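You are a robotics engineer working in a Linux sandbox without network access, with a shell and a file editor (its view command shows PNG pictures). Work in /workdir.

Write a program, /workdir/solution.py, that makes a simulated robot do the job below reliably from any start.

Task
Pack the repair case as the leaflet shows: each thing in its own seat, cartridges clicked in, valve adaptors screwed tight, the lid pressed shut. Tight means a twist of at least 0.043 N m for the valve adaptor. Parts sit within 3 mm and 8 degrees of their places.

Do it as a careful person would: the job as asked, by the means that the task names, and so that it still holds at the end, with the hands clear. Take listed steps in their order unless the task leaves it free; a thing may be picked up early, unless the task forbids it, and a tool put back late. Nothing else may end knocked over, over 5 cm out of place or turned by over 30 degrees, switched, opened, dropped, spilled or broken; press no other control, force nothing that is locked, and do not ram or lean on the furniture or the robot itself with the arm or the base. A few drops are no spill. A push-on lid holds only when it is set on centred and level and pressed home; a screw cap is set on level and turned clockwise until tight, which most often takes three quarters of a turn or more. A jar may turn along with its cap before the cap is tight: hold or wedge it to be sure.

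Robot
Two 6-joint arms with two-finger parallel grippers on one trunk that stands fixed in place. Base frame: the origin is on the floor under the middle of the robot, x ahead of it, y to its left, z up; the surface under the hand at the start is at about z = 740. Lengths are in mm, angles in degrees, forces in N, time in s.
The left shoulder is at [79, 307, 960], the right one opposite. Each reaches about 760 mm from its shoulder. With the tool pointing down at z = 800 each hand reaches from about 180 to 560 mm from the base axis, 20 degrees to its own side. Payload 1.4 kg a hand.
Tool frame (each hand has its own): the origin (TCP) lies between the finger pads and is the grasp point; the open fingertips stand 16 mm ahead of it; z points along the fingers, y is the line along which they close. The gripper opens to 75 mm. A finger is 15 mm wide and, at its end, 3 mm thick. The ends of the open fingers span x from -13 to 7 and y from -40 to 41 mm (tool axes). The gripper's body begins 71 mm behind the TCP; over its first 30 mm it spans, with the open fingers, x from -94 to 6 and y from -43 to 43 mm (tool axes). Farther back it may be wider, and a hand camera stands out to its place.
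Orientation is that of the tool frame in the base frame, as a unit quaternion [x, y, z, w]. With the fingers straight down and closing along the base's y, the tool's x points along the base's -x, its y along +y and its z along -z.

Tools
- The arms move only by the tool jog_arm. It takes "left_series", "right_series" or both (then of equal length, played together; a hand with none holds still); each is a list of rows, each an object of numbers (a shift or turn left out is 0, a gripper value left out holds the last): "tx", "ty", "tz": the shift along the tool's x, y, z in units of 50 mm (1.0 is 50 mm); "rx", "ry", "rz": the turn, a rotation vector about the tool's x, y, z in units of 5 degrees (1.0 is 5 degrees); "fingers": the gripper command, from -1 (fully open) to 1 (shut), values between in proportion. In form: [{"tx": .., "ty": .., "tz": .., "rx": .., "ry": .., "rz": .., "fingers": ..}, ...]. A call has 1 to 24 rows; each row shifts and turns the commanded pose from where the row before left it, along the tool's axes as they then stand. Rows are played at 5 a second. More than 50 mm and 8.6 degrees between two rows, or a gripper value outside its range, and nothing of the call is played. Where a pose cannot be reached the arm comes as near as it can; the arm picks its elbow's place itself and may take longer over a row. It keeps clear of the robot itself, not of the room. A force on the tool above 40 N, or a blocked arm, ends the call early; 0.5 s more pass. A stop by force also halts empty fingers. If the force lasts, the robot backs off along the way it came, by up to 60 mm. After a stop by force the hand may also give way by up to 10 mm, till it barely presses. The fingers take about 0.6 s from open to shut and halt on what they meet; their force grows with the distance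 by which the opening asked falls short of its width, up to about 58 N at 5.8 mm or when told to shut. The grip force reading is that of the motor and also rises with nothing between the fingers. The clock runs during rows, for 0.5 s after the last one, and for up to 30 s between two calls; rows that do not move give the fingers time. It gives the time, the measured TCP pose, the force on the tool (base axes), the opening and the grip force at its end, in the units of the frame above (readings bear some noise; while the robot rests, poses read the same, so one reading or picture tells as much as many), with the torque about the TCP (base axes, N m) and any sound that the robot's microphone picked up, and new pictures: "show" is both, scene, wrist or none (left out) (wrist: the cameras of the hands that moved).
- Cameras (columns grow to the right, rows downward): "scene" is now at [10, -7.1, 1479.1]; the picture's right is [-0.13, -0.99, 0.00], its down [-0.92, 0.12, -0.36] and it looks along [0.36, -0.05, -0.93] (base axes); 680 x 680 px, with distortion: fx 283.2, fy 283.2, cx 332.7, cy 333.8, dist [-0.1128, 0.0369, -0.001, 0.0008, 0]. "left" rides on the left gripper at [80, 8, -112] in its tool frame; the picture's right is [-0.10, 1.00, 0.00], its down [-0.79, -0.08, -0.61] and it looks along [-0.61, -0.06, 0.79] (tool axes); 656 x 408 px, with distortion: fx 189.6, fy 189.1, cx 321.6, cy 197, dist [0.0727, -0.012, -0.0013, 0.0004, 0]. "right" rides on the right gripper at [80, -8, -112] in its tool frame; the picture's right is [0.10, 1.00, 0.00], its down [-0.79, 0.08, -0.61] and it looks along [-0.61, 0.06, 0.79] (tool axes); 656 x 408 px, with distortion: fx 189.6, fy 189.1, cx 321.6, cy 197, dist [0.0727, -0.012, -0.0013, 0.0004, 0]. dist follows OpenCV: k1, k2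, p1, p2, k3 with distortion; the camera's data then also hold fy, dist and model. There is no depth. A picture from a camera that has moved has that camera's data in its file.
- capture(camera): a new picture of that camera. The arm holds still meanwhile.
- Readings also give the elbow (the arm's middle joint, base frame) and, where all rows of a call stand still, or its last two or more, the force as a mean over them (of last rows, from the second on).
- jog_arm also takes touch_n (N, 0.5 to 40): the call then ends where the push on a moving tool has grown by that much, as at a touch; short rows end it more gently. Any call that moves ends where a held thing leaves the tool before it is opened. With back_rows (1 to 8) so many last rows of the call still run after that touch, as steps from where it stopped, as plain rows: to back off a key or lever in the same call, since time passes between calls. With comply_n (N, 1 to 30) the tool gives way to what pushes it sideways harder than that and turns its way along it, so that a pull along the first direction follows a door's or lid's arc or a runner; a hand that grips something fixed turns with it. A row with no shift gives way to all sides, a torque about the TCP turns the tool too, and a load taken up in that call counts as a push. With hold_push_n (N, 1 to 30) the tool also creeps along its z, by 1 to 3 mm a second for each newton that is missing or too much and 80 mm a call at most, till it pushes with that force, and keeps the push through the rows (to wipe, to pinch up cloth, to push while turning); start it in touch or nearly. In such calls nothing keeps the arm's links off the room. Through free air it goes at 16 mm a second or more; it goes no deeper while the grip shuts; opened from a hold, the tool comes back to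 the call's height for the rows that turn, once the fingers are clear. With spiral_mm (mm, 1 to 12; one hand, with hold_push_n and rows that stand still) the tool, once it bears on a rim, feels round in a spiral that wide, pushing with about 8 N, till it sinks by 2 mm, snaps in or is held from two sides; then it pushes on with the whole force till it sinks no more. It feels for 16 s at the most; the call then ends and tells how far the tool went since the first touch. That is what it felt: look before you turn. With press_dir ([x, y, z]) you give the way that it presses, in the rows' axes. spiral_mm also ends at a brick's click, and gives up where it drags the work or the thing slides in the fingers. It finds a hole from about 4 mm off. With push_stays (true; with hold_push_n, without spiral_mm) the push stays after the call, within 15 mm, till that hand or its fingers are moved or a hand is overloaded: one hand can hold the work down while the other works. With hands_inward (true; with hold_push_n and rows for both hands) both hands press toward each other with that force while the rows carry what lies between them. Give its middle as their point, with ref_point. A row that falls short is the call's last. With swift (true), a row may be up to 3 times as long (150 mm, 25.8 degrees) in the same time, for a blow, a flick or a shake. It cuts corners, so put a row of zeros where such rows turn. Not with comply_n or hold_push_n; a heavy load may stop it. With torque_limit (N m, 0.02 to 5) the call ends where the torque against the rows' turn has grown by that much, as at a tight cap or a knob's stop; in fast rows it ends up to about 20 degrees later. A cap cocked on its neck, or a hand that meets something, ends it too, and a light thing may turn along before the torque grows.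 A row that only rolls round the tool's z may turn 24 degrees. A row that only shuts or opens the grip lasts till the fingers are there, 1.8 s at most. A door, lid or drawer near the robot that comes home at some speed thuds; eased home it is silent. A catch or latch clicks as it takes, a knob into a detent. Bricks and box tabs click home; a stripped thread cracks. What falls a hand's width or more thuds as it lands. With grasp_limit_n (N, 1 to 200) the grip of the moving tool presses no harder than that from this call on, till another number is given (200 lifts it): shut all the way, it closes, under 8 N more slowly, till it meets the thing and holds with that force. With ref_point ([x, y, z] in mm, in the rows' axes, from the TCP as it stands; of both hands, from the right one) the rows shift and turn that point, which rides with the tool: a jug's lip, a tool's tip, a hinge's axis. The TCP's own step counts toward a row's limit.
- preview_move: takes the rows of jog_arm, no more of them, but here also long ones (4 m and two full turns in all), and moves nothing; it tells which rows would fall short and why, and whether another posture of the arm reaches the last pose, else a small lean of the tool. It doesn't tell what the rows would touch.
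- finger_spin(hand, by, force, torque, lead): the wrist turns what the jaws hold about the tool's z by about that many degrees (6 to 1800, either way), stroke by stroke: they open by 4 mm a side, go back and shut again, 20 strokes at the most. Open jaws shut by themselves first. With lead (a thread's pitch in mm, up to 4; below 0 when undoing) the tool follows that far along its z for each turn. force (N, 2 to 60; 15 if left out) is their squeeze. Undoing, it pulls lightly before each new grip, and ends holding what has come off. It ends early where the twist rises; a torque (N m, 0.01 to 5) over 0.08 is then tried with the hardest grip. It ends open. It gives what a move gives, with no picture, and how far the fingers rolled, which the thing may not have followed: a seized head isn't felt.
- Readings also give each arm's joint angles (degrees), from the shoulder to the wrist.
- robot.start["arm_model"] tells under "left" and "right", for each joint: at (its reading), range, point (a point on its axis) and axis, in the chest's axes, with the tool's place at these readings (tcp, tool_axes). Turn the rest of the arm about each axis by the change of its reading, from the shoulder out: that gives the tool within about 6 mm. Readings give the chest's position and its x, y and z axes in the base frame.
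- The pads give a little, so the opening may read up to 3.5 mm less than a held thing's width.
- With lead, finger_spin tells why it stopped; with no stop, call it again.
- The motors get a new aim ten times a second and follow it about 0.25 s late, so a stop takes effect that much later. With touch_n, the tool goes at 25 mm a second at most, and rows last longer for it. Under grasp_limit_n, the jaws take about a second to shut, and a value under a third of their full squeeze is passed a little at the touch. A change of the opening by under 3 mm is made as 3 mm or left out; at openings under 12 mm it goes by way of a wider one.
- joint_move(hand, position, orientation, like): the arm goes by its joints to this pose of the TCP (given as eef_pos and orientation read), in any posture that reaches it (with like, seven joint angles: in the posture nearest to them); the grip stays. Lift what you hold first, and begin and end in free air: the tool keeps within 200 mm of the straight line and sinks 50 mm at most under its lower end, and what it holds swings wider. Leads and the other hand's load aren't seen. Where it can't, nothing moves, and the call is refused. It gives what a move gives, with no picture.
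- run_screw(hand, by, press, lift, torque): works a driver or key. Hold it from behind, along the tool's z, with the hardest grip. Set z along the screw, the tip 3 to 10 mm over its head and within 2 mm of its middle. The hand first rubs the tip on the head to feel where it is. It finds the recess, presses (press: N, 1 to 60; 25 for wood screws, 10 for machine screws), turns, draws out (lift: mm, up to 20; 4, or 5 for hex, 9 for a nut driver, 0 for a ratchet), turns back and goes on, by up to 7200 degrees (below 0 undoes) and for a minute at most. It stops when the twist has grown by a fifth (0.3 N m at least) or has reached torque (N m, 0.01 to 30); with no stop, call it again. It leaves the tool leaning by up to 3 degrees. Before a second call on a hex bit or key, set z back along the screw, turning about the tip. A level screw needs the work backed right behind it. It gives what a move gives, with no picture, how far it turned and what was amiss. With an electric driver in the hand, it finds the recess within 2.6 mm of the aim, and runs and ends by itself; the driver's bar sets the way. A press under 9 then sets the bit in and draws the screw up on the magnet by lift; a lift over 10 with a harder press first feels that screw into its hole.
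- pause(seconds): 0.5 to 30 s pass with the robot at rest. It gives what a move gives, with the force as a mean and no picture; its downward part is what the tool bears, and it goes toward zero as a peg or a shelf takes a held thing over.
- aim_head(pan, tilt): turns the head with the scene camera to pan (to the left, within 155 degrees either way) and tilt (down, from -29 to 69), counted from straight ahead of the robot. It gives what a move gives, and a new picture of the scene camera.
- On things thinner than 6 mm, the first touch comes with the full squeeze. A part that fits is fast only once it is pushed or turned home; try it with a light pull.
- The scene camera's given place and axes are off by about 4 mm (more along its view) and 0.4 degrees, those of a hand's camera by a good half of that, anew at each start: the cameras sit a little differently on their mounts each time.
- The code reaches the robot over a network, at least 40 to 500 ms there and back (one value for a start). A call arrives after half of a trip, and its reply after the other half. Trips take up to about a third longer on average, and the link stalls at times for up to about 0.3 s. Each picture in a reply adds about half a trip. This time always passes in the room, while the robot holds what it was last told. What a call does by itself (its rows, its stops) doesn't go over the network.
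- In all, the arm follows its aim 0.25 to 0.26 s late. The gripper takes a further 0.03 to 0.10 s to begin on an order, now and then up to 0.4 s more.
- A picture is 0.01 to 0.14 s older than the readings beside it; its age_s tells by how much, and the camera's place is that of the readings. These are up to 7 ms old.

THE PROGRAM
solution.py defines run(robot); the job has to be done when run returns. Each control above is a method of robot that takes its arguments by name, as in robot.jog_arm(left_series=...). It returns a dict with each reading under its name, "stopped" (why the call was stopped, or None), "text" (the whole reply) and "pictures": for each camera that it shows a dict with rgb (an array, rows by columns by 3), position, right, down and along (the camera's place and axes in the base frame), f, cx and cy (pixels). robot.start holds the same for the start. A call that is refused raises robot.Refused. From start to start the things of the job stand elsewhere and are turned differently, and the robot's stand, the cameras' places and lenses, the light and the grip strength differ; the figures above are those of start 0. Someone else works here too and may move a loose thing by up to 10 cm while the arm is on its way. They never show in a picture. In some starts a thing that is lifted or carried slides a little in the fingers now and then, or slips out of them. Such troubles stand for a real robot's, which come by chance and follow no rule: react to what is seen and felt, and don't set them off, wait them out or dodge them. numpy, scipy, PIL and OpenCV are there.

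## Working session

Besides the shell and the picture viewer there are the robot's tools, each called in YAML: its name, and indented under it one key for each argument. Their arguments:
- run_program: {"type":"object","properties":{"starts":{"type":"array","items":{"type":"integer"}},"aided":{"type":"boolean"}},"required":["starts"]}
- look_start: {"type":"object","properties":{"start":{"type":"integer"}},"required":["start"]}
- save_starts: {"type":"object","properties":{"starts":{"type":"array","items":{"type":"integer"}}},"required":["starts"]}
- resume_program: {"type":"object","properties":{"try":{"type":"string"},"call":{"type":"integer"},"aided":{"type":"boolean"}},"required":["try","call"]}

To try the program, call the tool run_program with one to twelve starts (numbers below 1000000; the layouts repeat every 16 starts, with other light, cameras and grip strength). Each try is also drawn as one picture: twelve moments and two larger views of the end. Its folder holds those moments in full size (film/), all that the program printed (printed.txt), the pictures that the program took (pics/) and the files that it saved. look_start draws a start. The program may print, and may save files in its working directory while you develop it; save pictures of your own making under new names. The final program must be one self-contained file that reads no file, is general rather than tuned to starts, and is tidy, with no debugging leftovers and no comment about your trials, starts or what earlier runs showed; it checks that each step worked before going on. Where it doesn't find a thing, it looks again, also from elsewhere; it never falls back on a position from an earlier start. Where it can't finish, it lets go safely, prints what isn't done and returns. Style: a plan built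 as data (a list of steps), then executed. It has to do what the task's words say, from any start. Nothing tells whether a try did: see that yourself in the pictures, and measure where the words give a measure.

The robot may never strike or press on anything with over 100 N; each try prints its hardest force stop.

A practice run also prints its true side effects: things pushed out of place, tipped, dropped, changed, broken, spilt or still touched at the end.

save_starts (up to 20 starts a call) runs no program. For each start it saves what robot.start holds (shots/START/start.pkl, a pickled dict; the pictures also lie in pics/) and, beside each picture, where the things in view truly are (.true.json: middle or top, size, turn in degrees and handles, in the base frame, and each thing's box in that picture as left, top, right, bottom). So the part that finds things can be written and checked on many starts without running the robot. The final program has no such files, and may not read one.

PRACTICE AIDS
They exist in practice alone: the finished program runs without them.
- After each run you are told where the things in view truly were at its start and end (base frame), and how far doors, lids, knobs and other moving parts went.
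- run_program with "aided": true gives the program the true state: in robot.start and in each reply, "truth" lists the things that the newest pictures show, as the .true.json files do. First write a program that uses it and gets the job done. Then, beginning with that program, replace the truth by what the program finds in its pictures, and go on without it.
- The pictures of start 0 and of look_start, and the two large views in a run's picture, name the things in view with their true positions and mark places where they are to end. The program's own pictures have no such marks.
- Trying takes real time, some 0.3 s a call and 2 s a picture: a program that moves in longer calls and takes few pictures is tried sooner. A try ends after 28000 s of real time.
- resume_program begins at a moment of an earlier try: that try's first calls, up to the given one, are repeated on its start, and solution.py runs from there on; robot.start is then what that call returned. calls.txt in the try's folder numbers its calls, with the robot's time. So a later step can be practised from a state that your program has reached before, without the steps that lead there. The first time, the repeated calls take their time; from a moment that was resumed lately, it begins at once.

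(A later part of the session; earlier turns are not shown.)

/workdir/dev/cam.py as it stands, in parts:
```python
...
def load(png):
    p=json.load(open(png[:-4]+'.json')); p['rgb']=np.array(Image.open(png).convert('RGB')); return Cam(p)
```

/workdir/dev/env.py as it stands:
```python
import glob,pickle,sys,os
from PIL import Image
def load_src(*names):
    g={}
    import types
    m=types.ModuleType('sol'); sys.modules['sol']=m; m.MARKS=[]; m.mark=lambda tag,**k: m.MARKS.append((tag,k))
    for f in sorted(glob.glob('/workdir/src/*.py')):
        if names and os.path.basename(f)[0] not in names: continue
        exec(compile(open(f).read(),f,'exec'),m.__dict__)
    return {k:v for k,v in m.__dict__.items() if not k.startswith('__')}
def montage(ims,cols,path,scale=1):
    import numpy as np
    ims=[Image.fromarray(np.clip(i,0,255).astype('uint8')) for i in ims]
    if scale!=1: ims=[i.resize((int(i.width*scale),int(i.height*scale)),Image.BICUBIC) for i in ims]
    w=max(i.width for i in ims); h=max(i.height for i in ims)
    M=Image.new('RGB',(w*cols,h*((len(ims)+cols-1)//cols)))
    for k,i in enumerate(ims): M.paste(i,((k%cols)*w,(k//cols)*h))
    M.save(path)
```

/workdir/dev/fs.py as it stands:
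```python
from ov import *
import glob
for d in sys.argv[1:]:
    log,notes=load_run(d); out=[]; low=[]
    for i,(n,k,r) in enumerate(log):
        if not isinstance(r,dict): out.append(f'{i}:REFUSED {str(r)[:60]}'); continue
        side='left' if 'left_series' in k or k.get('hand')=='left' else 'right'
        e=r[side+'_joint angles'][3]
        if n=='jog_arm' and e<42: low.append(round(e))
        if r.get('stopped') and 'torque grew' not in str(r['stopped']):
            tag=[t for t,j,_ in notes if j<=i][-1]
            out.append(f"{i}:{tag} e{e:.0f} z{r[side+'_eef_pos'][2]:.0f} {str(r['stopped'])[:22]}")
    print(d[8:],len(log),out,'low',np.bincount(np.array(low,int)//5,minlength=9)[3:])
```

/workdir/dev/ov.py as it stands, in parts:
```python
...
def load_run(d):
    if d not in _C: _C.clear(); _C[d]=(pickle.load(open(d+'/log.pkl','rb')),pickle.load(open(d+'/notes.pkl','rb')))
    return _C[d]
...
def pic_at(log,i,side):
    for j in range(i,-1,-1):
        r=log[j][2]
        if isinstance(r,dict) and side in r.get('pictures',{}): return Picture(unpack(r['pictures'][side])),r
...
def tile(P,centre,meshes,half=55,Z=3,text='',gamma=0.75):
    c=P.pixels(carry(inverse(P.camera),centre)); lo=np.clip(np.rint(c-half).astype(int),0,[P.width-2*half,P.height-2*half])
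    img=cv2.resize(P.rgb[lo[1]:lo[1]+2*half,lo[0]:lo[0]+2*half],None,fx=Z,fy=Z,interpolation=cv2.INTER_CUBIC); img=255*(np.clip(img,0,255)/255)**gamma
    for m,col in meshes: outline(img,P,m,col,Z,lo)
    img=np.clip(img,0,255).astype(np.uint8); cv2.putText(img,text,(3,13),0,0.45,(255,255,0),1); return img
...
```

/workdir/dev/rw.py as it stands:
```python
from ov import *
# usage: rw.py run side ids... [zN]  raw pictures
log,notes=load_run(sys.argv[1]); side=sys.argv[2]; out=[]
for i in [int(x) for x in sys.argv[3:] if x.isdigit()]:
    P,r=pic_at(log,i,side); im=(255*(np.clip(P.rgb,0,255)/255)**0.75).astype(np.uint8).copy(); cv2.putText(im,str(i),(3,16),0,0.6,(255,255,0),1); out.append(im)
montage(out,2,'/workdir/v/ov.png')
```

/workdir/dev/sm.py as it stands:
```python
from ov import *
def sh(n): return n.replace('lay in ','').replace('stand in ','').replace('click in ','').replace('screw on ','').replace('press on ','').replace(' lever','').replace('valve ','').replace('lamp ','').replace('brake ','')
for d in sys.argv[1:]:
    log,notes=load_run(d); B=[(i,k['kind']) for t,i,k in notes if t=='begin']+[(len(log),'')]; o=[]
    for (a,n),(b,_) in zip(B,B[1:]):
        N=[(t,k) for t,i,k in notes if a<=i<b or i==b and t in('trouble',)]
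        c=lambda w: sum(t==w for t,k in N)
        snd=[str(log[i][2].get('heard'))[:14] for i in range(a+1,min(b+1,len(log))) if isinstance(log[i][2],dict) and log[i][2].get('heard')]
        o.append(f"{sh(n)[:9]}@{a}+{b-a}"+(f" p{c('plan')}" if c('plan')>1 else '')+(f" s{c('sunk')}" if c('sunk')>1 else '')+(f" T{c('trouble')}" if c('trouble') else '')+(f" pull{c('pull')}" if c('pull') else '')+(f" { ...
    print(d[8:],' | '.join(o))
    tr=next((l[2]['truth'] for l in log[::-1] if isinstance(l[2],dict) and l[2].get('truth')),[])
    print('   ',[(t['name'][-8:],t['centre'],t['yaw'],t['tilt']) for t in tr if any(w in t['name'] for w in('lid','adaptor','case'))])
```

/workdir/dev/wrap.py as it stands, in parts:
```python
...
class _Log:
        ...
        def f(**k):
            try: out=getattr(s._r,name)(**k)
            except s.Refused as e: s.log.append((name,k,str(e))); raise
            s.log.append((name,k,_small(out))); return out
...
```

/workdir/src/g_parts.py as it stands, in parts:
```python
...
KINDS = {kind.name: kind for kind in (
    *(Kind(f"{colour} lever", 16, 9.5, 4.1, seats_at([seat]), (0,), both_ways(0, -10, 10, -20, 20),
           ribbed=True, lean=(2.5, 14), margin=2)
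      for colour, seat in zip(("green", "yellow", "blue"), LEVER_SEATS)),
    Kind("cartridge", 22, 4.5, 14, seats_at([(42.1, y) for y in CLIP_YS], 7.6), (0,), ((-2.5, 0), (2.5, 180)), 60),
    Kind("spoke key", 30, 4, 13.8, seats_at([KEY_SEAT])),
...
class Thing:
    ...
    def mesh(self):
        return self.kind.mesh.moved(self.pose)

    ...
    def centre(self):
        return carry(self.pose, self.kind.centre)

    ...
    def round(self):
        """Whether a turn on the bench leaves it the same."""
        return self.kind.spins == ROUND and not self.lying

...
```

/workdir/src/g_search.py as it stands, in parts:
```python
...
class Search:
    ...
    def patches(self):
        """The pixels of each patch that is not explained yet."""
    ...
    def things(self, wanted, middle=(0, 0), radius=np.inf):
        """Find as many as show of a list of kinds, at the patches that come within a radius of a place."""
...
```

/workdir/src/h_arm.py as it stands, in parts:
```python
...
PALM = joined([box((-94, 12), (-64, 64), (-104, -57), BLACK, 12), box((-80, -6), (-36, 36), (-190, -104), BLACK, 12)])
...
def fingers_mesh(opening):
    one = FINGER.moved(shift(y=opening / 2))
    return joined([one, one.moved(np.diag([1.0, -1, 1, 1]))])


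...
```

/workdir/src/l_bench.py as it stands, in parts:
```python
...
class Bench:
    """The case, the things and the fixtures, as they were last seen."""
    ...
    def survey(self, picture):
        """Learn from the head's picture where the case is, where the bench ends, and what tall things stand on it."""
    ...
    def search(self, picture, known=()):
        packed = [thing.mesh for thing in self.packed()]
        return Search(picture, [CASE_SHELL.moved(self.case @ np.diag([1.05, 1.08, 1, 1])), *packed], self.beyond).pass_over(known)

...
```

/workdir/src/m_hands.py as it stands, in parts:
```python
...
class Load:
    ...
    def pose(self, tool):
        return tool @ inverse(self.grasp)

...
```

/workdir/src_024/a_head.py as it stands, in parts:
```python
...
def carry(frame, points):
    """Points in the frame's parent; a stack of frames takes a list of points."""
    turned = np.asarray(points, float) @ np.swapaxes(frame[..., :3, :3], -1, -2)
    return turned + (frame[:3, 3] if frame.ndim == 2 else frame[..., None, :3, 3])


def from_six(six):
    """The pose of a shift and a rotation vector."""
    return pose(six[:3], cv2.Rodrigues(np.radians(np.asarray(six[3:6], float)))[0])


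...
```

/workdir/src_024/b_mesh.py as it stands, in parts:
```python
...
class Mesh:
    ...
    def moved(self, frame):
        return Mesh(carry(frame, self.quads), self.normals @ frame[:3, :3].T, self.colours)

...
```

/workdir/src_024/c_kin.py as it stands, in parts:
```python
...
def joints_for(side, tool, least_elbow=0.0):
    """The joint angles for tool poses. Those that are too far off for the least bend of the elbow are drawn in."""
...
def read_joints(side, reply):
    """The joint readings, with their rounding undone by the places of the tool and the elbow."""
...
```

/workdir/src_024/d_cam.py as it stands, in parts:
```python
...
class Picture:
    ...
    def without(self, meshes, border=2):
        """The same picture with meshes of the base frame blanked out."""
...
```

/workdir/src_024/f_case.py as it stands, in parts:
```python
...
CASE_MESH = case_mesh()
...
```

```bash
cd /workdir/dev; python3 sm.py ../runs/027_start* 2>&1 | cut -c1-1500; python3 show.py ../runs/027_start17 "pad" | fold -w 220
```

```text
027_start17 look roun@0+55 | bring the@55+30 | green@85+281 p9 T4 pull6 | yellow@366+56 p2 | blue@422+45 p2 | cartridge@467+24 ['snap'] | cartridge@491+30 ['snap'] | spoke key@521+25 | patch tin@546+49 p2 | rim tape@595+48 p2 | pad 1@643+83 p3 | pad 2@726+48 p2 | adaptor 1@774+150 p2 | adaptor 2@924+158 p2 | cell 1@1082+39 | cell 2@1121+31 | inflator @1152+30 | chalk@1182+27 | glue pot@1209+27 | lid@1236+47 s2 ['snap'] | stand cle@1283+4
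    [('air case', [428.0, -143.0, 751.0], 97.0, 0)]
027_start18 look roun@0+54 | bring the@54+46 p2 | green@100+55 p2 | yellow@155+89 p2 pull2 | blue@244+32 | cartridge@276+54 p2 ['snap'] | cartridge@330+51 p2 ['snap'] | spoke key@381+39 | patch tin@420+31 | rim tape@451+24 | pad 1@475+28 | pad 2@503+30 | adaptor 1@533+152 p2 | adaptor 2@685+163 p3 | cell 1@848+51 p2 | cell 2@899+186 p2 pull8 | inflator @1085+29 | chalk@1114+30 | glue pot@1144+42 | lid@1186+37 ['snap'] | stand cle@1223+4
    [('air case', [419.0, 21.0, 751.0], -97.0, 0)]
027_start19 look roun@0+80 | bring the@80+62 p3 | green@142+87 p3 T1 | yellow@229+56 p2 | blue@285+59 p2 | cartridge@344+69 s3 ['snap'] | cartridge@413+19 ['snap'] | spoke key@432+36 T1 | patch tin@468+169 T6 | rim tape@637+37 | pad 1@674+34 | pad 2@708+35 | adaptor 1@743+373 p2 T6 | adaptor 2@1116+414 p2 s2 T6 | cell 1@1530+39 | cell 2@1569+51 | inflator @1620+70 s2
    [('air case', [356.0, 13.0, 751.0], 92.0, 0)]
027_start20 look roun@0+55 | bring the@55+196 p10 | green@251+36 | yellow@287+30 | blue@317+31 | cartridge@348+46 p2 ['snap'] | cartridge@394+172 p4 s4 T1 ['snap'] | spoke key@566+32 | patch tin@598+26 | rim tape@624+49 p2 | pad 1@673+30 | pad 2@703+31 | adaptor 1@734+165 p3 | adaptor 2@899+196 p3 s2 | cell 1@1095+31 | cell 2@1126+26 | inflator @1152+26 | chalk@1178+43 | glue pot@1221+70 p2 pull1 | lid@1291+75 p2 pull1 ['snap'] | stand cle@1366+4
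    [('air case', [479.0, 190.0, 751.0], 81.0, 0)]

begin643 kind=lay in brake pad 1 | plan643 kind=brake pad cost=11.7 side=left tilt=.0 | thing648 0.81 [-.4 3.3 -4.7 -.0 -.0 -3.3] | touch651 rise=.3 elbow=62 lean=.2 | thing652 0.84 [-.3 -.8 -.8 -.0 .0 .3] | shut653 open
ing=10.1 off=.6 .2 tips=-.0 | plan660 kind=brake pad cost=3.1 side=right direct tilt=.0 | thing665 0.82 [-21 33 -2.0 -.0 -.0 -.6] | plan665 kind=brake pad cost=5.3 side=right direct tilt=7.5 | thing668 0.71 [.8 2.1 -2.5 
.0 -.0 .5] | touch671 rise=-.4 elbow=63 lean=7.5 finely | thing672 0.66 [-.2 .0 -.9 .0 -.0 -.0] | shut679 opening=39 off=-.4 .7 tips=6.1 | load682 0.64 [-.0 .0 -.0 -.0 -.0 .2] | held684 -0.05/0.31@2 | load686 0.64 [.3 .3
 -.5 -.0 -.0 .2] | held688 -0.03/0.26@2 | load690 0.65 [.3 .2 -.5 -.0 -.0 .2] | held692 -0.03/0.29@2 | load694 0.65 [.6 .4 -.7 -.0 -.0 .2] | held696 0.04/0.29@-5 | load698 0.62 [.4 -.0 -.4 -.0 -.0 .3] | held700 -0.01/0.3
0@-5 | load702 0.56 [.3 .2 -.4 -.0 -.0 .3] | held704 0.04/0.22@2 | over704 gap=13.7 change=.0 1.9 .0 .5 -2.2 -.6 lean=.3 | held706 -0.02/0.27@2 | load708 0.52 [.8 .7 -.7 -.0 -.0 .4] | held710 -0.02/0.34@-5 | load712 0.50
 [.6 .3 -.6 -.0 -.0 .3] | held714 0.07/0.22@2 | over714 gap=11.5 change=.0 1.5 .0 -.5 -.0 -.6 lean=.7 | shoved721 depth=1.7 went=6.6 5.0 -.1 past=4.7 4.3 corner=-1.0 1.0 | held723 0.36 | sunk723 elbow=71 lean=6.1 gaps=-3
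.8 -3.3 off=-9.1 11.1 1.0 .9 .5 -4.2 | packed726 score=.3 off=.6 -.8 -1.3 | 
begin726 kind=lay in brake pad 2 | plan726 kind=brake pad cost=23 side=right tilt=45 | thing729 0.71 [7.3 .9 -.6 .0 -.0 -1.3] | touch732 rise=-3.1 elbow=37 lean=45 | thing733 0.77 [9.8 2.8 -3.2 .0 .0 .1] | shut738 openin
g=10.0 off=1.1 -.9 tips=.6 | plan745 kind=brake pad cost=3.3 side=right direct tilt=7.5 | thing748 0.83 [4.2 1.3 -3.8 .0 -.0 .3] | touch751 rise=1.7 elbow=68 lean=7.2 finely | thing752 0.80 [-.9 1.2 -.5 .0 -.0 -.3] | shu
t759 opening=10.0 off=-.4 -.0 tips=5.0 | load762 0.81 [.1 .1 .0 .0 -.0 .1] | held764 0.80 | over764 gap=12.6 change=.0 1.8 .0 -1.2 2.0 -.0 lean=.7 | held767 0.80 | over767 gap=12.9 change=.0 1.8 .0 .2 -.4 -.0 lean=.7 | s
hoved769 depth=3.0 went=2.6 2.7 -.3 past=1.2 -.1 corner=-1.0 1.0 | held771 0.64 | sunk771 elbow=67 lean=7.3 gaps=-5.1 -5.0 off=-1.0 .6 -.5 .0 -.2 -.2 | packed774 score=.7 off=.1 1.1 -2.0 | 
```

View /workdir/runs/027_start17/film.png

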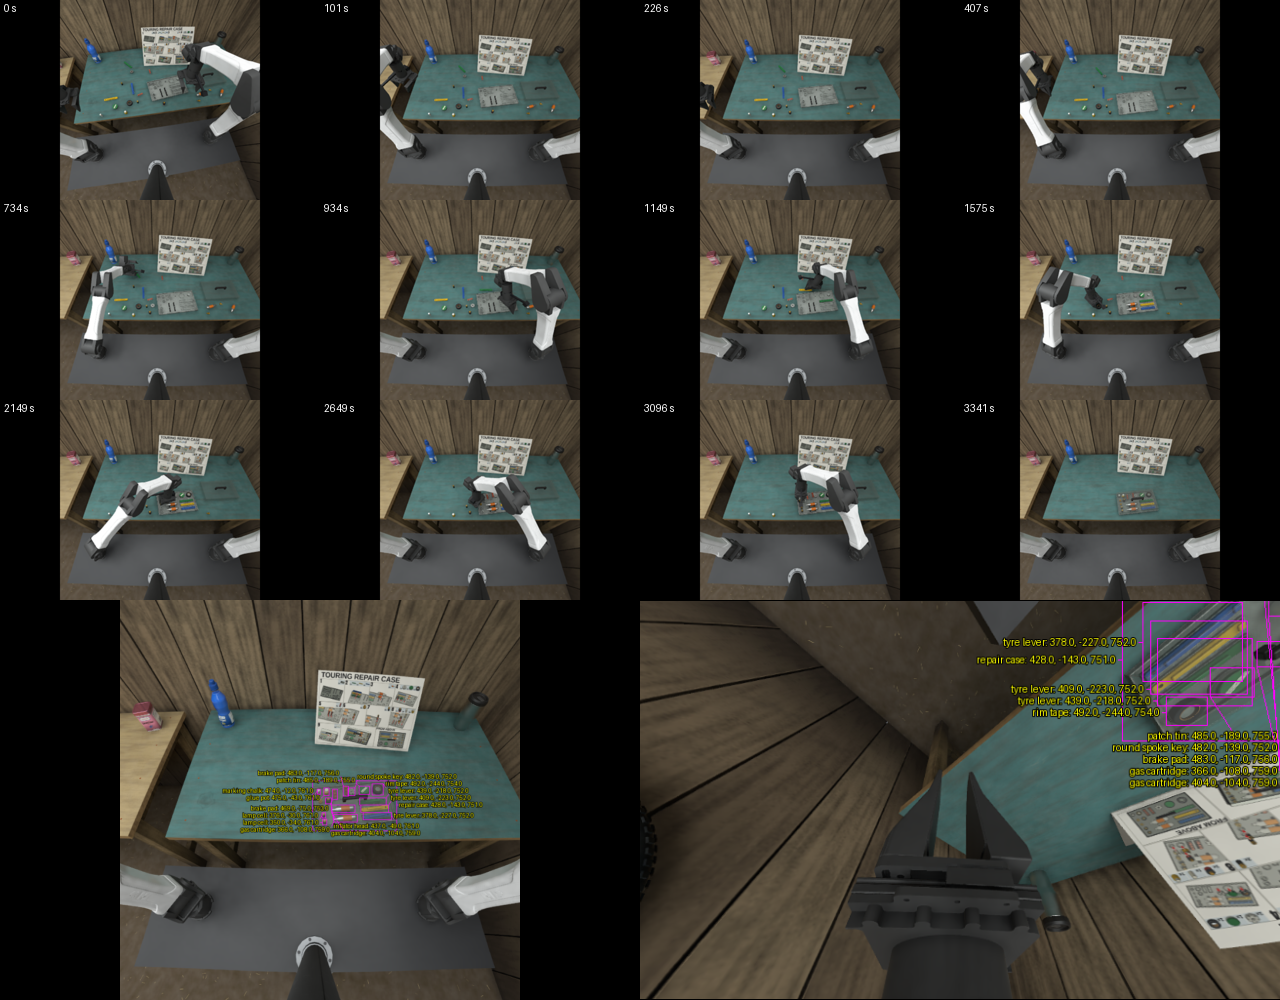

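```bash
cd /workdir/dev && python3 - <<'E'
from ov import *
d='../runs/027_start17'; log,notes=load_run(d); out=[]
for t,i,k in notes:
    if i in (672,682,684,686,714,723,726) and 'camera' in k and t in('load','held','packed','thing'):
        P,r=pic_at(log,i,'right'); P.camera=k['camera']; K=KINDS[k['kind']]; c=carry(k['found'],K.centre)
        out.append(tile(P,c,[],55,3,f'{t}{i}'))
        if i in (682,684,714,723,726): out.append(tile(P,c,[(K.mesh.moved(k['found']),(255,0,255))]+([(CASE_MESH.moved(k['case']),(0,255,255))] if 'case' in k else []),55,3,f'{t}{i}'))
montage(out,4,'/workdir/v/ov.png')
E
python3 show.py ../runs/027_start17 "pad 1" -v | tr '|' '\n' | grep case | cut -c1-100
```

```text
 case684 0.82 [.0 -.2 .9 -.1 -.1 .1] 
 case688 0.83 [.3 -.3 .3 -.1 -.1 -.0] 
 case692 0.82 [-1.5 -.5 .1 -.0 -.0 -.2] 
 case696 0.82 [.1 .1 -.3 .0 -.0 .0] 
 case700 0.83 [-.3 -.3 .1 -.0 -.0 -.0] 
 case704 0.82 [.8 .2 .0 .0 .0 .1] 
 case706 0.83 [-.3 .0 -.1 -.0 .0 -.1] 
 case710 0.83 [.7 .2 -.1 .1 -.1 .1] 
 case714 0.81 [-1.3 -.2 .0 -.1 -.0 -.1] 
 case723 0.81 [3.5 .9 -.3 .3 -.0 .3] 
 case726 0.85 [-2.6 -.6 1.8 -.5 -.0 -.1] 
```

View /workdir/v/ov.png

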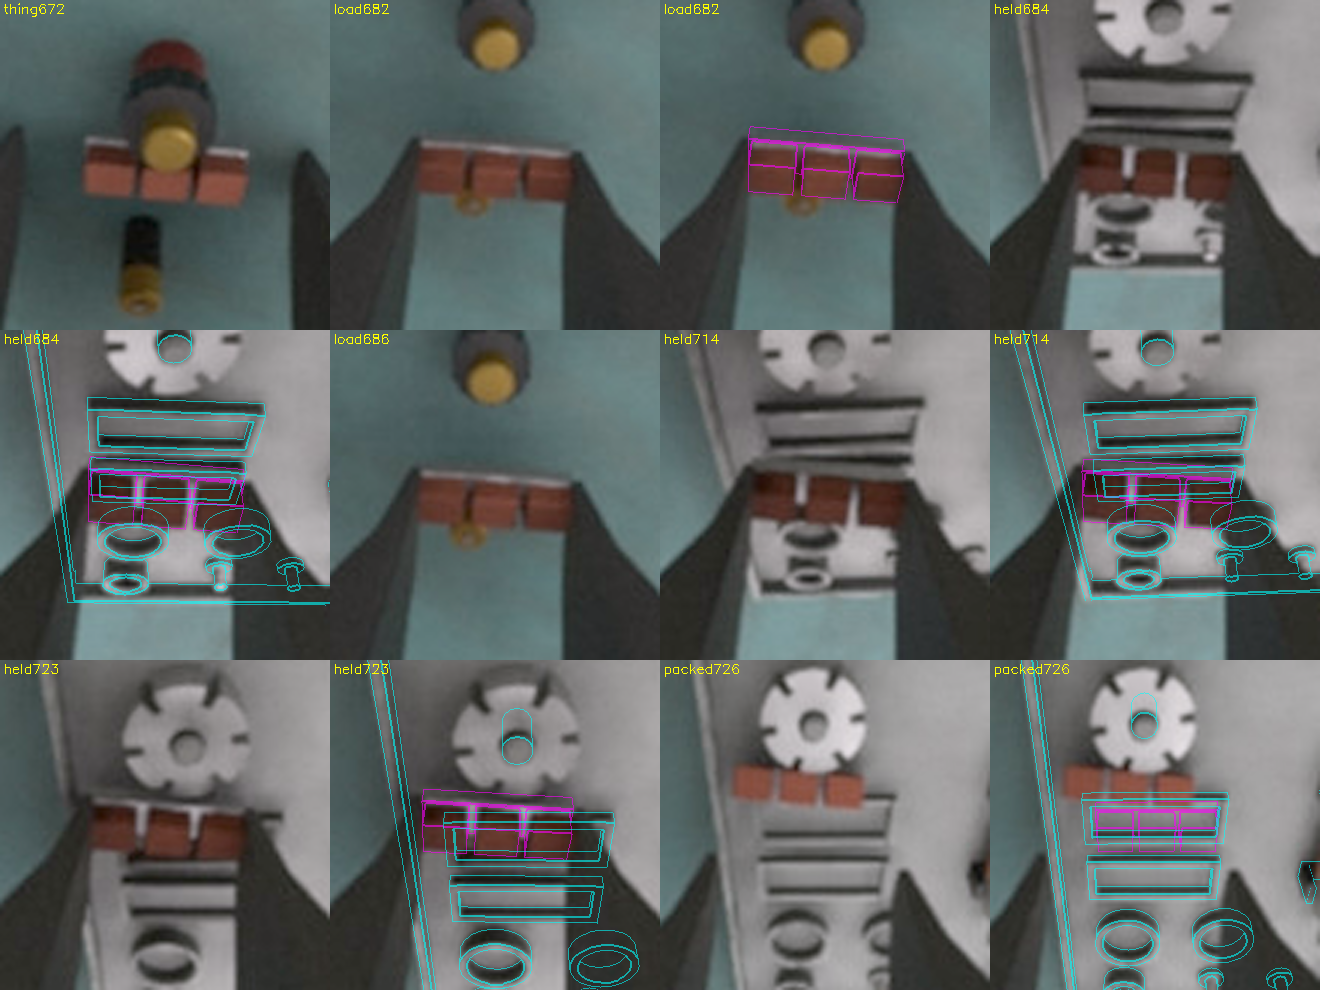

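```bash
cd /workdir/dev && python3 show.py ../runs/027_start19 "adaptor 1" | fold -w 220 | head -40; python3 fs.py ../runs/027_start19 | cut -c1-300
```

```text
begin743 kind=screw on valve adaptor 1 | plan743 kind=valve adaptor cost=20 side=right tilt=37 | thing747 0.76 [-1.3 -.4 -5.8 .0 -.0 4.5] | touch750 rise=-2.5 elbow=128 lean=37 | thing751 0.68 [-.7 .3 -8.1 .0 -.0 -.7] | 
shut752 opening=13.7 off=-2.2 -.4 tips=.1 | plan760 kind=valve adaptor cost=1.5 side=left direct tilt=.0 | thing765 0.73 [.0 -5.8 -2.7 -.0 .0 .0] | touch768 rise=-.5 elbow=136 lean=.1 finely | thing769 0.68 [.2 -.8 -1.5 
-.0 -.0 .0] | shut773 opening=13.4 off=-.2 .5 tips=2.4 | load776 0.32 [.0 .3 -.0 -.0 -.0 -.0] | held779 0.66 | over779 gap=11.4 change=.0 2.1 .0 -1.3 .0 .0 lean=.9 | held786 0.60 | over786 gap=11.5 change=.0 2.1 .0 .2 .1
 .0 lean=.9 | held788 0.66 | sunk788 elbow=113 lean=.6 gaps=-3.6 -3.5 off=.1 .9 -.1 -.4 .0 -.7 | twist791 turns=.5 stopped=None tips=16.2 moment=4.0 | closed803 opening=6.3 off=-.2 .6 6.9 | packed806 score=.8 off=-.4 -.4
 1.2 | trouble806 why=the fingers missed the valve adaptor on its stud | follow810 score=.8 change=-1.3 -.8 .1 -.1 .0 -.2 | strays832 finds=[] | strays835 finds=[] | closed843 opening=13.9 off=-1.2 1.1 -.8 | twist845 tur
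ns=1.1 stopped=None tips=14.7 moment=.0 | closed855 opening=6.4 off=-.5 -1.6 6.8 | packed858 score=.9 off=-.5 -.4 .5 | trouble858 why=the fingers missed the valve adaptor on its stud | follow862 score=.8 change=-.9 -.8 .
1 -.1 .0 -.2 | strays883 finds=[] | strays886 finds=[] | closed895 opening=13.6 off=-.8 .5 -.9 | twist897 turns=1.7 stopped=None tips=14.6 moment=2.0 | closed909 opening=13.6 off=-.8 .1 -1.2 | twist911 turns=2.3 stopped=
None tips=13.9 moment=3.0 | closed923 opening=6.3 off=-.8 -1.5 6.5 | packed926 score=.9 off=-.5 -.1 .2 | trouble926 why=the fingers missed the valve adaptor on its stud | follow930 score=.8 change=-.5 -1.4 .1 -.1 .0 -.2 
| strays951 finds=[] | strays954 finds=[] | closed963 opening=13.9 off=-.6 .4 .6 | twist965 turns=3.0 stopped=None tips=15.0 moment=.0 | closed977 opening=6.2 off=-.5 -.2 6.4 | packed980 score=.8 off=-.4 -.2 -.8 | troubl
e980 why=the fingers missed the valve adaptor on its stud | follow984 score=.8 change=-.9 -1.1 .1 -.1 .0 -.2 | strays1005 finds=[] | strays1008 finds=[] | closed1017 opening=13.9 off=-1.1 1.7 -1.8 | twist1019 turns=3.6 s
topped=None tips=12.3 moment=8.0 | closed1031 opening=6.3 off=-.2 .5 6.2 | packed1034 score=.8 off=-.4 -.2 -.9 | trouble1034 why=the fingers missed the valve adaptor on its stud | follow1038 score=.8 change=-.2 -1.7 .1 -
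.1 .0 -.1 | strays1059 finds=[] | strays1062 finds=[] | closed1071 opening=13.6 off=-.0 1.4 4.0 | twist1073 turns=4.2 stopped=None tips=17.9 moment=5.0 | closed1085 opening=6.3 off=-.2 -1.1 6.1 | packed1088 score=.9 off=
-.8 .1 -.8 | trouble1088 why=the fingers missed the valve adaptor on its stud | follow1092 score=.8 change=-.0 -1.5 .1 -.1 .0 -.1 | strays1113 finds=[] | strays1116 finds=[] | 
027_start19 1690 ['377:sunk e72 z771 stopped in row 6 (righ', '1127:thing e128 z763 stopped in row 6 (righ'] low [0 0 2 0 0 1]
```

```bash
cd /workdir/dev && python3 show.py ../runs/027_start19 "look round" -f | tr '|' '\n' | grep -v "^ play" | cut -c1-330 | head -50
```

```text
begin0 kind=look round 
 find7 kind=yellow lever likeness=1.0 place=644 216 746 
 find7 kind=cartridge likeness=1.0 place=302 -249 751 
 find7 kind=cartridge likeness=.9 place=244 -42 751 
 find7 kind=rim tape likeness=1.0 place=366 207 748 
 find7 kind=brake pad likeness=1.0 place=247 66 748 
 find7 kind=blue lever likeness=.9 place=244 221 746 
 find7 kind=glue pot likeness=1.0 place=372 282 756 
 find7 kind=brake pad likeness=1.0 place=423 288 748 
 find7 kind=lid likeness=1.0 place=488 -475 786 
 find7 kind=green lever likeness=1.0 place=586 375 746 
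 find7 kind=valve adaptor likeness=1.0 place=246 -505 747 
 find7 kind=inflator head likeness=1.0 place=514 187 755 
 find7 kind=valve adaptor likeness=1.0 place=234 -344 747 
 find7 kind=lamp cell likeness=1.0 place=264 295 755 
 find7 kind=lamp cell likeness=1.0 place=449 208 755 
 find7 kind=chalk likeness=.9 place=238 -150 755 
 find7 kind=spoke key likeness=.9 place=508 262 746 
 find7 kind=patch tin likeness=.8 place=210 137 748 
 seek58 finds=[] 
 seek60 finds=[] 
 seek64 finds=[] 
 seek66 finds=[] 
 seek68 finds=[] 
 seek70 finds=[] 
 seek73 finds=[] 
 seek75 finds=[] 
 strays77 finds=[] 
 strays80 finds=[] 
 state80 
 
```

```bash
cd /workdir/dev && python3 - <<'E'
from ov import *
d='../runs/027_start19'; log,notes=load_run(d)
for i in range(788,805):
    c,a,r=log[i]
    print(i,c,len(a.get('left_series',[])),np.round(r['left_eef_pos'],1),np.round(r['left_joint angles'],1) if 'left_joint angles' in r else [k for k in r if 'joint' in k], r['left_width'], np.round(r['left_ft_force']), r['stopped'], 'MEET' if 'would meet' in r['text'] else '')
print([(i,k['side']) for t,i,k in notes if t=='seek' and i<80])
E
python3 rw.py ../runs/027_start19 left 58 60; cp ../v/ov.png ../v/ov1.png; python3 rw.py ../runs/027_start19 left 788 797 799 806
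```

```text
788 jog_arm 1 [344.3 134.  772.8] [ 23.5  32.7   0.  113.2  35.5  90.8  67.9] 13.4 [-1. -0. -0.] None 
789 jog_arm 3 [344.2 134.1 772.8] [ 23.5  32.7   0.  113.3  35.5  90.8  67.8] 13.4 [ 4. -2.  0.] None 
790 jog_arm 24 [347.8 135.6 773.1] [ 36.4  33.3   0.  112.   35.7  89.7 -62.4] 13.4 [ 7. -3.  0.] None 
791 jog_arm 9 [349.1 135.8 772.2] [ 37.1  29.4   0.  119.   33.   89.9 -98.2] 13.4 [-2.  1.  1.] None 
792 jog_arm 1 [349.  135.8 772.2] [ 37.1  29.4   0.  119.   33.1  89.9 -98.3] 22.5 [-2.  2.  0.] None 
793 jog_arm 8 [348.4 136.2 785. ] [ 37.1  27.4   0.  118.4  35.7  89.9 -98.3] 22.5 [ 3. -1. -0.] None 
794 jog_arm 24 [300.2 157.  820.2] [ 29.1  23.    0.  115.6  43.2  90.4  12.3] 22.5 [-5.  1.  1.] None 
795 jog_arm 21 [341.4 136.7 792.8] [ 22.8  26.1   0.  118.   38.6  90.7  97.1] 22.5 [ 0. -0.  1.] None 
796 jog_arm 1 [341.5 136.6 792.8] [ 22.8  26.1   0.  118.   38.6  90.7  97.1] 22.5 [ 1.  0. -1.] None 
797 jog_arm 8 [344.6 133.9 792.2] [ 22.9  26.5   0.  117.7  38.   90.4  97.7] 22.5 [1. 1. 0.] None 
798 jog_arm 1 [344.5 133.9 792.2] [ 22.9  26.5   0.  117.7  38.   90.4  97.7] 22.5 [ 0. -0.  1.] None 
799 jog_arm 10 [339.4 135.1 779.1] [ 23.   28.1   0.  118.9  35.9  90.4  97.9] 22.3 [-4.  3.  8.] None 
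800 jog_arm 2 [339.5 134.8 779.1] [ 23.   28.1   0.  119.   35.9  90.4  97.9] 22.3 [-1.  1.  8.] None 
801 jog_arm 2 [339.5 134.8 779.2] [ 23.   28.1   0.  118.9  35.9  90.4  97.9] 22.3 [-1.  1.  8.] None 
802 jog_arm 2 [339.8 135.4 779.1] [ 22.9  28.1   0.  118.9  35.9  90.3  97.7] 22.3 [-1.  1.  8.] None 
803 jog_arm 4 [345.3 133.5 779. ] [ 22.8  28.2   0.  118.9  34.5  90.3  97.8] 6.3 [-2.  0.  6.] None 
804 jog_arm 1 [345.2 133.4 779.3] [ 22.9  28.2   0.  118.9  34.5  90.3  97.8] 15.3 [ 0. -0.  1.] None 
[(58, 'left'), (60, 'left'), (64, 'right'), (66, 'right'), (68, 'right'), (70, 'right'), (73, 'left'), (75, 'left')]
```

View /workdir/v/ov1.png

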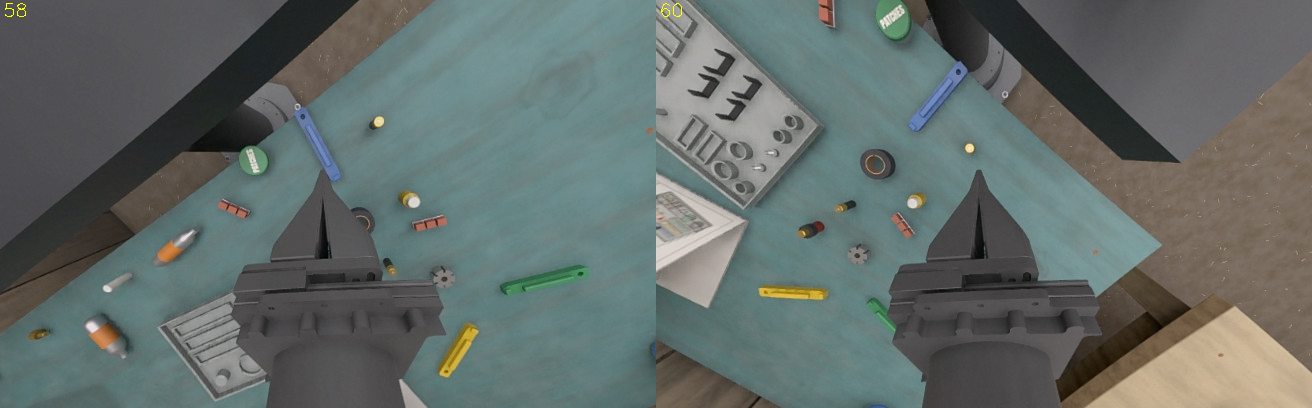

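View /workdir/v/ov.png

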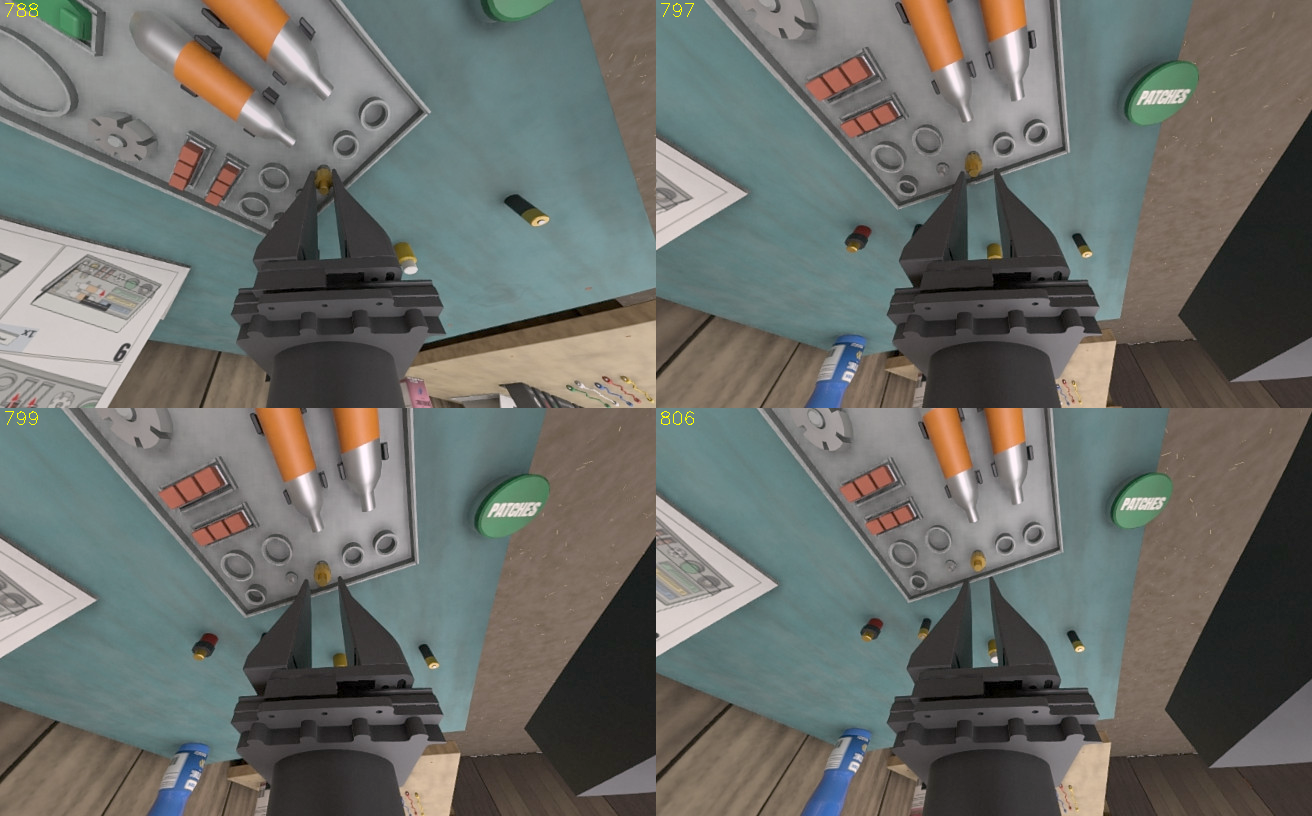

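```bash
cd /workdir/dev && cat > aim.py <<'E'
from ov import *
def aims(log,side):
    out={}; aim=None
    for i,(c,a,r) in enumerate(log):
        if c=='joint_move' and a['hand']==side: aim=pose(a['position'],Rotation.from_quat(a['orientation']).as_matrix())
        if c=='jog_arm' and side+'_series' in a and aim is not None:
            path=[]
            for row in a[side+'_series']:
                aim=aim@from_six(np.array([row.get(k,0) for k in('tx','ty','tz','rx','ry','rz')])*[50,50,50,5,5,5]); path.append(aim)
            out[i]=joints_for(side,np.array(path))
    return out
if __name__=='__main__':
    log,notes=load_run(sys.argv[1]); side=sys.argv[2]; A=aims(log,side)
    for i in range(int(sys.argv[3]),int(sys.argv[4])):
        if i in A:
            r=log[i][2]; q=read_joints(side,r)
            print(i,len(A[i]),'read',q,'aim-read',A[i][-1]-q,'lead',A[i][max(-2,-len(A[i]))]-A[i][-1],'F',np.round(r[side+'_ft_force']),np.round(r[side+'_eef_pos'],1))
E
python3 aim.py ../runs/027_start19 left 793 804; python3 aim.py ../runs/027_start19 left 836 856; python3 - <<'E'
from ov import *
import glob
for d in sorted(glob.glob('../runs/027_start*'))+sorted(glob.glob('../runs/024_start*')):
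    notes=pickle.load(open(d+'/notes.pkl','rb'))
    c=np.array([[k['opening'],*k['off']] for t,i,k in notes if t=='closed'])
    print(d[-11:],len(c),'missed',((c[:,0]>5)&(c[:,0]<10)).sum(),'z',np.percentile(c[:,3],[10,50,90]),'xy',np.percentile(np.hypot(c[:,1],c[:,2]),[50,90]))
E
```

```text
793 8 read [ 37.1  27.4 118.4  35.7  89.9 -98.3] aim-read [-0.1 -0.1 -0.2  0.2 -0.3 -0.5] lead [ 0.  -1.5 -1.1  0.9 -0.   0. ] F [ 3. -1. -0.] [348.4 136.2 785. ]
794 24 read [ 29.1  23.  115.6  43.2  90.4  12.3] aim-read [-0.7  0.8 -1.1  1.1  0.7  1.9] lead [ 0.4 -0.   0.  -0.  -0.  -5. ] F [-5.  1.  1.] [300.2 157.  820.2]
795 21 read [ 22.8  26.1 118.   38.6  90.7  97.1] aim-read [-0.  -0.2 -0.5 -0.2 -0.4  0.6] lead [-0.   1.2  0.7 -1.   0.  -0. ] F [ 0. -0.  1.] [341.4 136.7 792.8]
796 1 read [ 22.8  26.1 118.   38.6  90.7  97.1] aim-read [-0.  -0.2 -0.5 -0.2 -0.4  0.6] lead [0. 0. 0. 0. 0. 0.] F [ 1.  0. -1.] [341.5 136.6 792.8]
797 8 read [ 22.9  26.5 117.7  38.   90.4  97.7] aim-read [-0.1 -0.2 -0.3  0.3 -0.3  0. ] lead [-0.   1.2 -1.1 -1.  -0.8  0.8] F [1. 1. 0.] [344.6 133.9 792.2]
798 1 read [ 22.9  26.5 117.7  38.   90.4  97.7] aim-read [-0.1 -0.2 -0.3  0.3 -0.3  0. ] lead [0. 0. 0. 0. 0. 0.] F [ 0. -0.  1.] [344.5 133.9 792.2]
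799 10 read [ 23.   28.1 118.9  35.9  90.4  97.9] aim-read [-0.1  1.5 -0.3 -2.2 -0.1 -0.1] lead [-0.   1.2  0.7 -1.  -0.8  0.8] F [-4.  3.  8.] [339.4 135.1 779.1]
800 2 read [ 23.1  28.1 118.9  35.8  90.4  97.9] aim-read [-0.1  1.3 -0.3 -2.5 -0.1 -0.1] lead [-0.   2.   0.  -2.8  0.  -0. ] F [-1.  1.  8.] [339.5 134.8 779.1]
801 2 read [ 23.1  28.1 118.9  35.9  90.4  97.9] aim-read [-0.1  1.3 -0.3 -2.5 -0.1 -0.1] lead [ 0.   2.2  0.  -3.  -0.  -0. ] F [-1.  1.  8.] [339.5 134.8 779.2]
802 2 read [ 22.9  28.2 118.9  35.9  90.3  97.7] aim-read [ 0.   1.3 -0.3 -2.5  0.   0.1] lead [-0.   2.5 -0.  -3.3 -0.  -0. ] F [-1.  1.  8.] [339.8 135.4 779.1]
803 4 read [ 22.8  28.2 118.9  34.5  90.3  97.8] aim-read [ 0.1  1.2 -0.2 -1.1  0.  -0. ] lead [0. 0. 0. 0. 0. 0.] F [-2.  0.  6.] [345.3 133.5 779. ]
836 1 read [-60.    2.8  94.3  83.4  91.2 -11.7] aim-read [ 0.2  0.5 -0.3  0.4 -0.4  0.4] lead [0. 0. 0. 0. 0. 0.] F [-0. -1. -1.] [ 168.2  512.3 1013.1]
838 22 read [ 22.8  26.8 117.6  37.5  90.2  97.3] aim-read [-0.2 -0.3 -0.7  0.4 -0.1 -0.2] lead [ 0.5  1.2  0.7 -1.  -0.   0.8] F [-1.  0. -1.] [346.  132.9 791.3]
839 1 read [ 22.8  26.7 117.6  37.5  90.2  97.3] aim-read [-0.2 -0.3 -0.7  0.4 -0.1 -0.2] lead [0. 0. 0. 0. 0. 0.] F [-2. -1. -1.] [346.1 133.  791.4]
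840 10 read [ 22.9  29.5 119.7  32.8  90.4  97.8] aim-read [-0.   0.1 -1.   0.9  0.  -0.1] lead [ 0.5  1.2  0.7 -1.   0.8  0.8] F [-0. -0. -1.] [342.4 134.7 769.2]
841 2 read [ 22.9  29.5 119.7  32.8  90.4  97.8] aim-read [-0.  -0.5 -1.   0.9  0.  -0.1] lead [-0.  -1.9  0.  -0.  -0.  -0. ] F [ 1.  0. -2.] [342.5 134.6 769.4]
842 2 read [ 22.9  29.2 119.7  32.8  90.4  97.8] aim-read [-0.  -0.2 -1.   0.9 -0.  -0.1] lead [-0.  -2.1 -0.  -0.  -0.  -0. ] F [-1.  0. -0.] [343.5 134.4 770.8]
843 4 read [ 22.8  29.2 119.7  32.6  90.4  97.8] aim-read [ 0.1 -0.1 -1.   1.  -0.  -0.1] lead [0. 0. 0. 0. 0. 0.] F [ 0. -1.  0.] [344.3 134.8 771.2]
844 24 read [ 34.3  36.7 106.5  38.3  90.3 -33.9] aim-read [ 0.4 -1.   0.1 -0.2  0.2 -1.7] lead [-0.6  0.4 -0.7  0.3  0.   5.4] F [ 5. -3. -0.] [346.9 135.1 772.3]
845 14 read [ 37.9  29.9 118.7  33.2  90.6 -96.8] aim-read [-0.1  0.2 -0.5  0.9 -0.3 -0.4] lead [-0.5 -1.2  0.9 -1.   0.5 -0.8] F [-0.  1.  2.] [347.1 134.3 771. ]
846 1 read [ 37.9  29.9 118.7  33.2  90.6 -96.8] aim-read [-0.1  0.2 -0.5  0.9 -0.4 -0.4] lead [0. 0. 0. 0. 0. 0.] F [-1.  1.  1.] [347.1 134.5 771. ]
847 8 read [ 37.8  28.1 118.3  35.8  90.6 -96.8] aim-read [-0.  -0.3 -0.4  0.3 -0.4 -0.5] lead [ 0.  -1.5 -1.1  0.8  0.   0. ] F [ 2. -3. -1.] [345.5 136.3 782.2]
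848 24 read [ 29.4  23.4 115.6  42.3  90.3  12.5] aim-read [-0.6 -0.3 -1.1  0.5 -0.7  1.9] lead [ 0.4 -0.   0.1  0.5  0.  -4.9] F [-4.  1. -1.] [301.7 154.  817.5]
849 21 read [ 23.2  26.7 117.2  39.   90.4  97.4] aim-read [-0.4 -0.6  0.1 -0.4 -0.   0.3] lead [ 0.   1.2  0.7 -1.   0.   0. ] F [ 2.  0. -0.] [341.7 132.9 792.7]
850 1 read [ 23.2  26.7 117.2  39.   90.4  97.4] aim-read [-0.4 -0.6  0.1 -0.4 -0.   0.3] lead [0. 0. 0. 0. 0. 0.] F [ 1. -0. -1.] [341.7 132.9 792.7]
851 11 read [ 22.8  28.5 118.8  35.7  89.6  97.8] aim-read [-0.1  1.1  0.2 -2.2  0.5  0.2] lead [-0.5  1.2  0.7 -1.  -0.8  0.8] F [ 0. -0.  7.] [340.  133.4 778.3]
852 2 read [ 22.8  28.5 118.8  35.6  89.7  97.8] aim-read [-0.1  1.1  0.1 -1.9  0.8  0.2] lead [ 0.   1.9  0.  -2.8  2.6 -0. ] F [ 0. -0.  8.] [340.2 133.7 778.2]
853 2 read [ 22.9  28.5 118.8  35.6  89.7  97.8] aim-read [-0.2  1.1  0.1 -2.   0.7  0.2] lead [ 0.   2.2  0.  -3.   2.7  0. ] F [0. 0. 8.] [340.1 133.4 778.2]
854 2 read [ 22.9  28.5 118.8  35.6  89.7  97.7] aim-read [-0.2  1.1  0.2 -2.   0.9  0.3] lead [-0.   2.4 -0.  -3.2  3.1 -0. ] F [-1.  1.  8.] [340.1 133.5 778.1]
855 4 read [ 22.8  28.4 118.8  34.5  89.8  97.8] aim-read [-0.   1.1  0.2 -0.9  0.8  0.2] lead [0. 0. 0. 0. 0. 0.] F [2. 0. 6.] [344.9 132.5 778.5]
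027_start17 23 missed 0 z [-1.4  0.2  1.1] xy [0.9 1.4]
027_start18 23 missed 0 z [-0.5  0.1  0.5] xy [0.7 0.9]
027_start19 24 missed 12 z [-3.   5.   6.7] xy [1.5 2.2]
027_start20 24 missed 0 z [-0.2  0.6  1.4] xy [0.5 0.9]
/024_start0 23 missed 0 z [-1.1  0.2  0.6] xy [0.3 0.6]
024_start14 23 missed 0 z [-0.6  0.6  1.4] xy [0.7 1.3]
/024_start7 22 missed 0 z [-0.6  1.2  1.7] xy [0.9 1.3]
/024_start9 22 missed 0 z [-0.3  0.3  0.7] xy [0.7 1.1]
```

```bash
cd /workdir/dev && cat > srch.py <<'E'
from ov import *
# usage: srch.py run id.. : show search internals at seek marks
log,notes=load_run(sys.argv[1]); ids=[int(x) for x in sys.argv[2:] if x.isdigit()]
b=Bench(); P,r=pic_at(log,7,'scene'); b.survey(P); out=[]
def show(P,s,txt):
    im=(255*(np.clip(P.rgb,0,255)/255)**0.75); im[~s.on_top]*=[1,.5,.5]; im[s.picture.hidden]*=[.5,.5,1]
    for px in s.patches(): im[px[:,1],px[:,0]]=0.5*im[px[:,1],px[:,0]]+[127,127,0]
    im=im.astype(np.uint8).copy(); cv2.putText(im,txt,(3,16),0,0.6,(255,255,0),1); return im
kinds=[KINDS[k] for k in sys.argv[2:] if k in KINDS]
s=b.search(P); out.append(cv2.resize(show(P,s,'head')[290:494,170:498],(656,408),interpolation=cv2.INTER_NEAREST))
print([(f.thing.kind.name,round(f.likeness,2),f.thing.centre.round()) for f in s.things(kinds)])
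for t,i,k in notes:
    if t=='seek' and i in ids:
        P,r=pic_at(log,i,k['side']); P.camera=k['camera']; P=P.without([PALM.moved(k['tool']),fingers_mesh(0).moved(k['tool'])],1)
        s=b.search(P); out.append(show(P,s,str(i)))
        print(i,[(f.thing.kind.name,round(f.likeness,2),f.thing.centre.round()) for f in s.things(kinds)])
montage(out,2,'/workdir/v/ov.png')
E
python3 srch.py ../runs/027_start19 58 60 "patch tin"
```

```text
[('patch tin', np.float32(0.77), array([210., 137., 748.]))]
58 []
60 []
```

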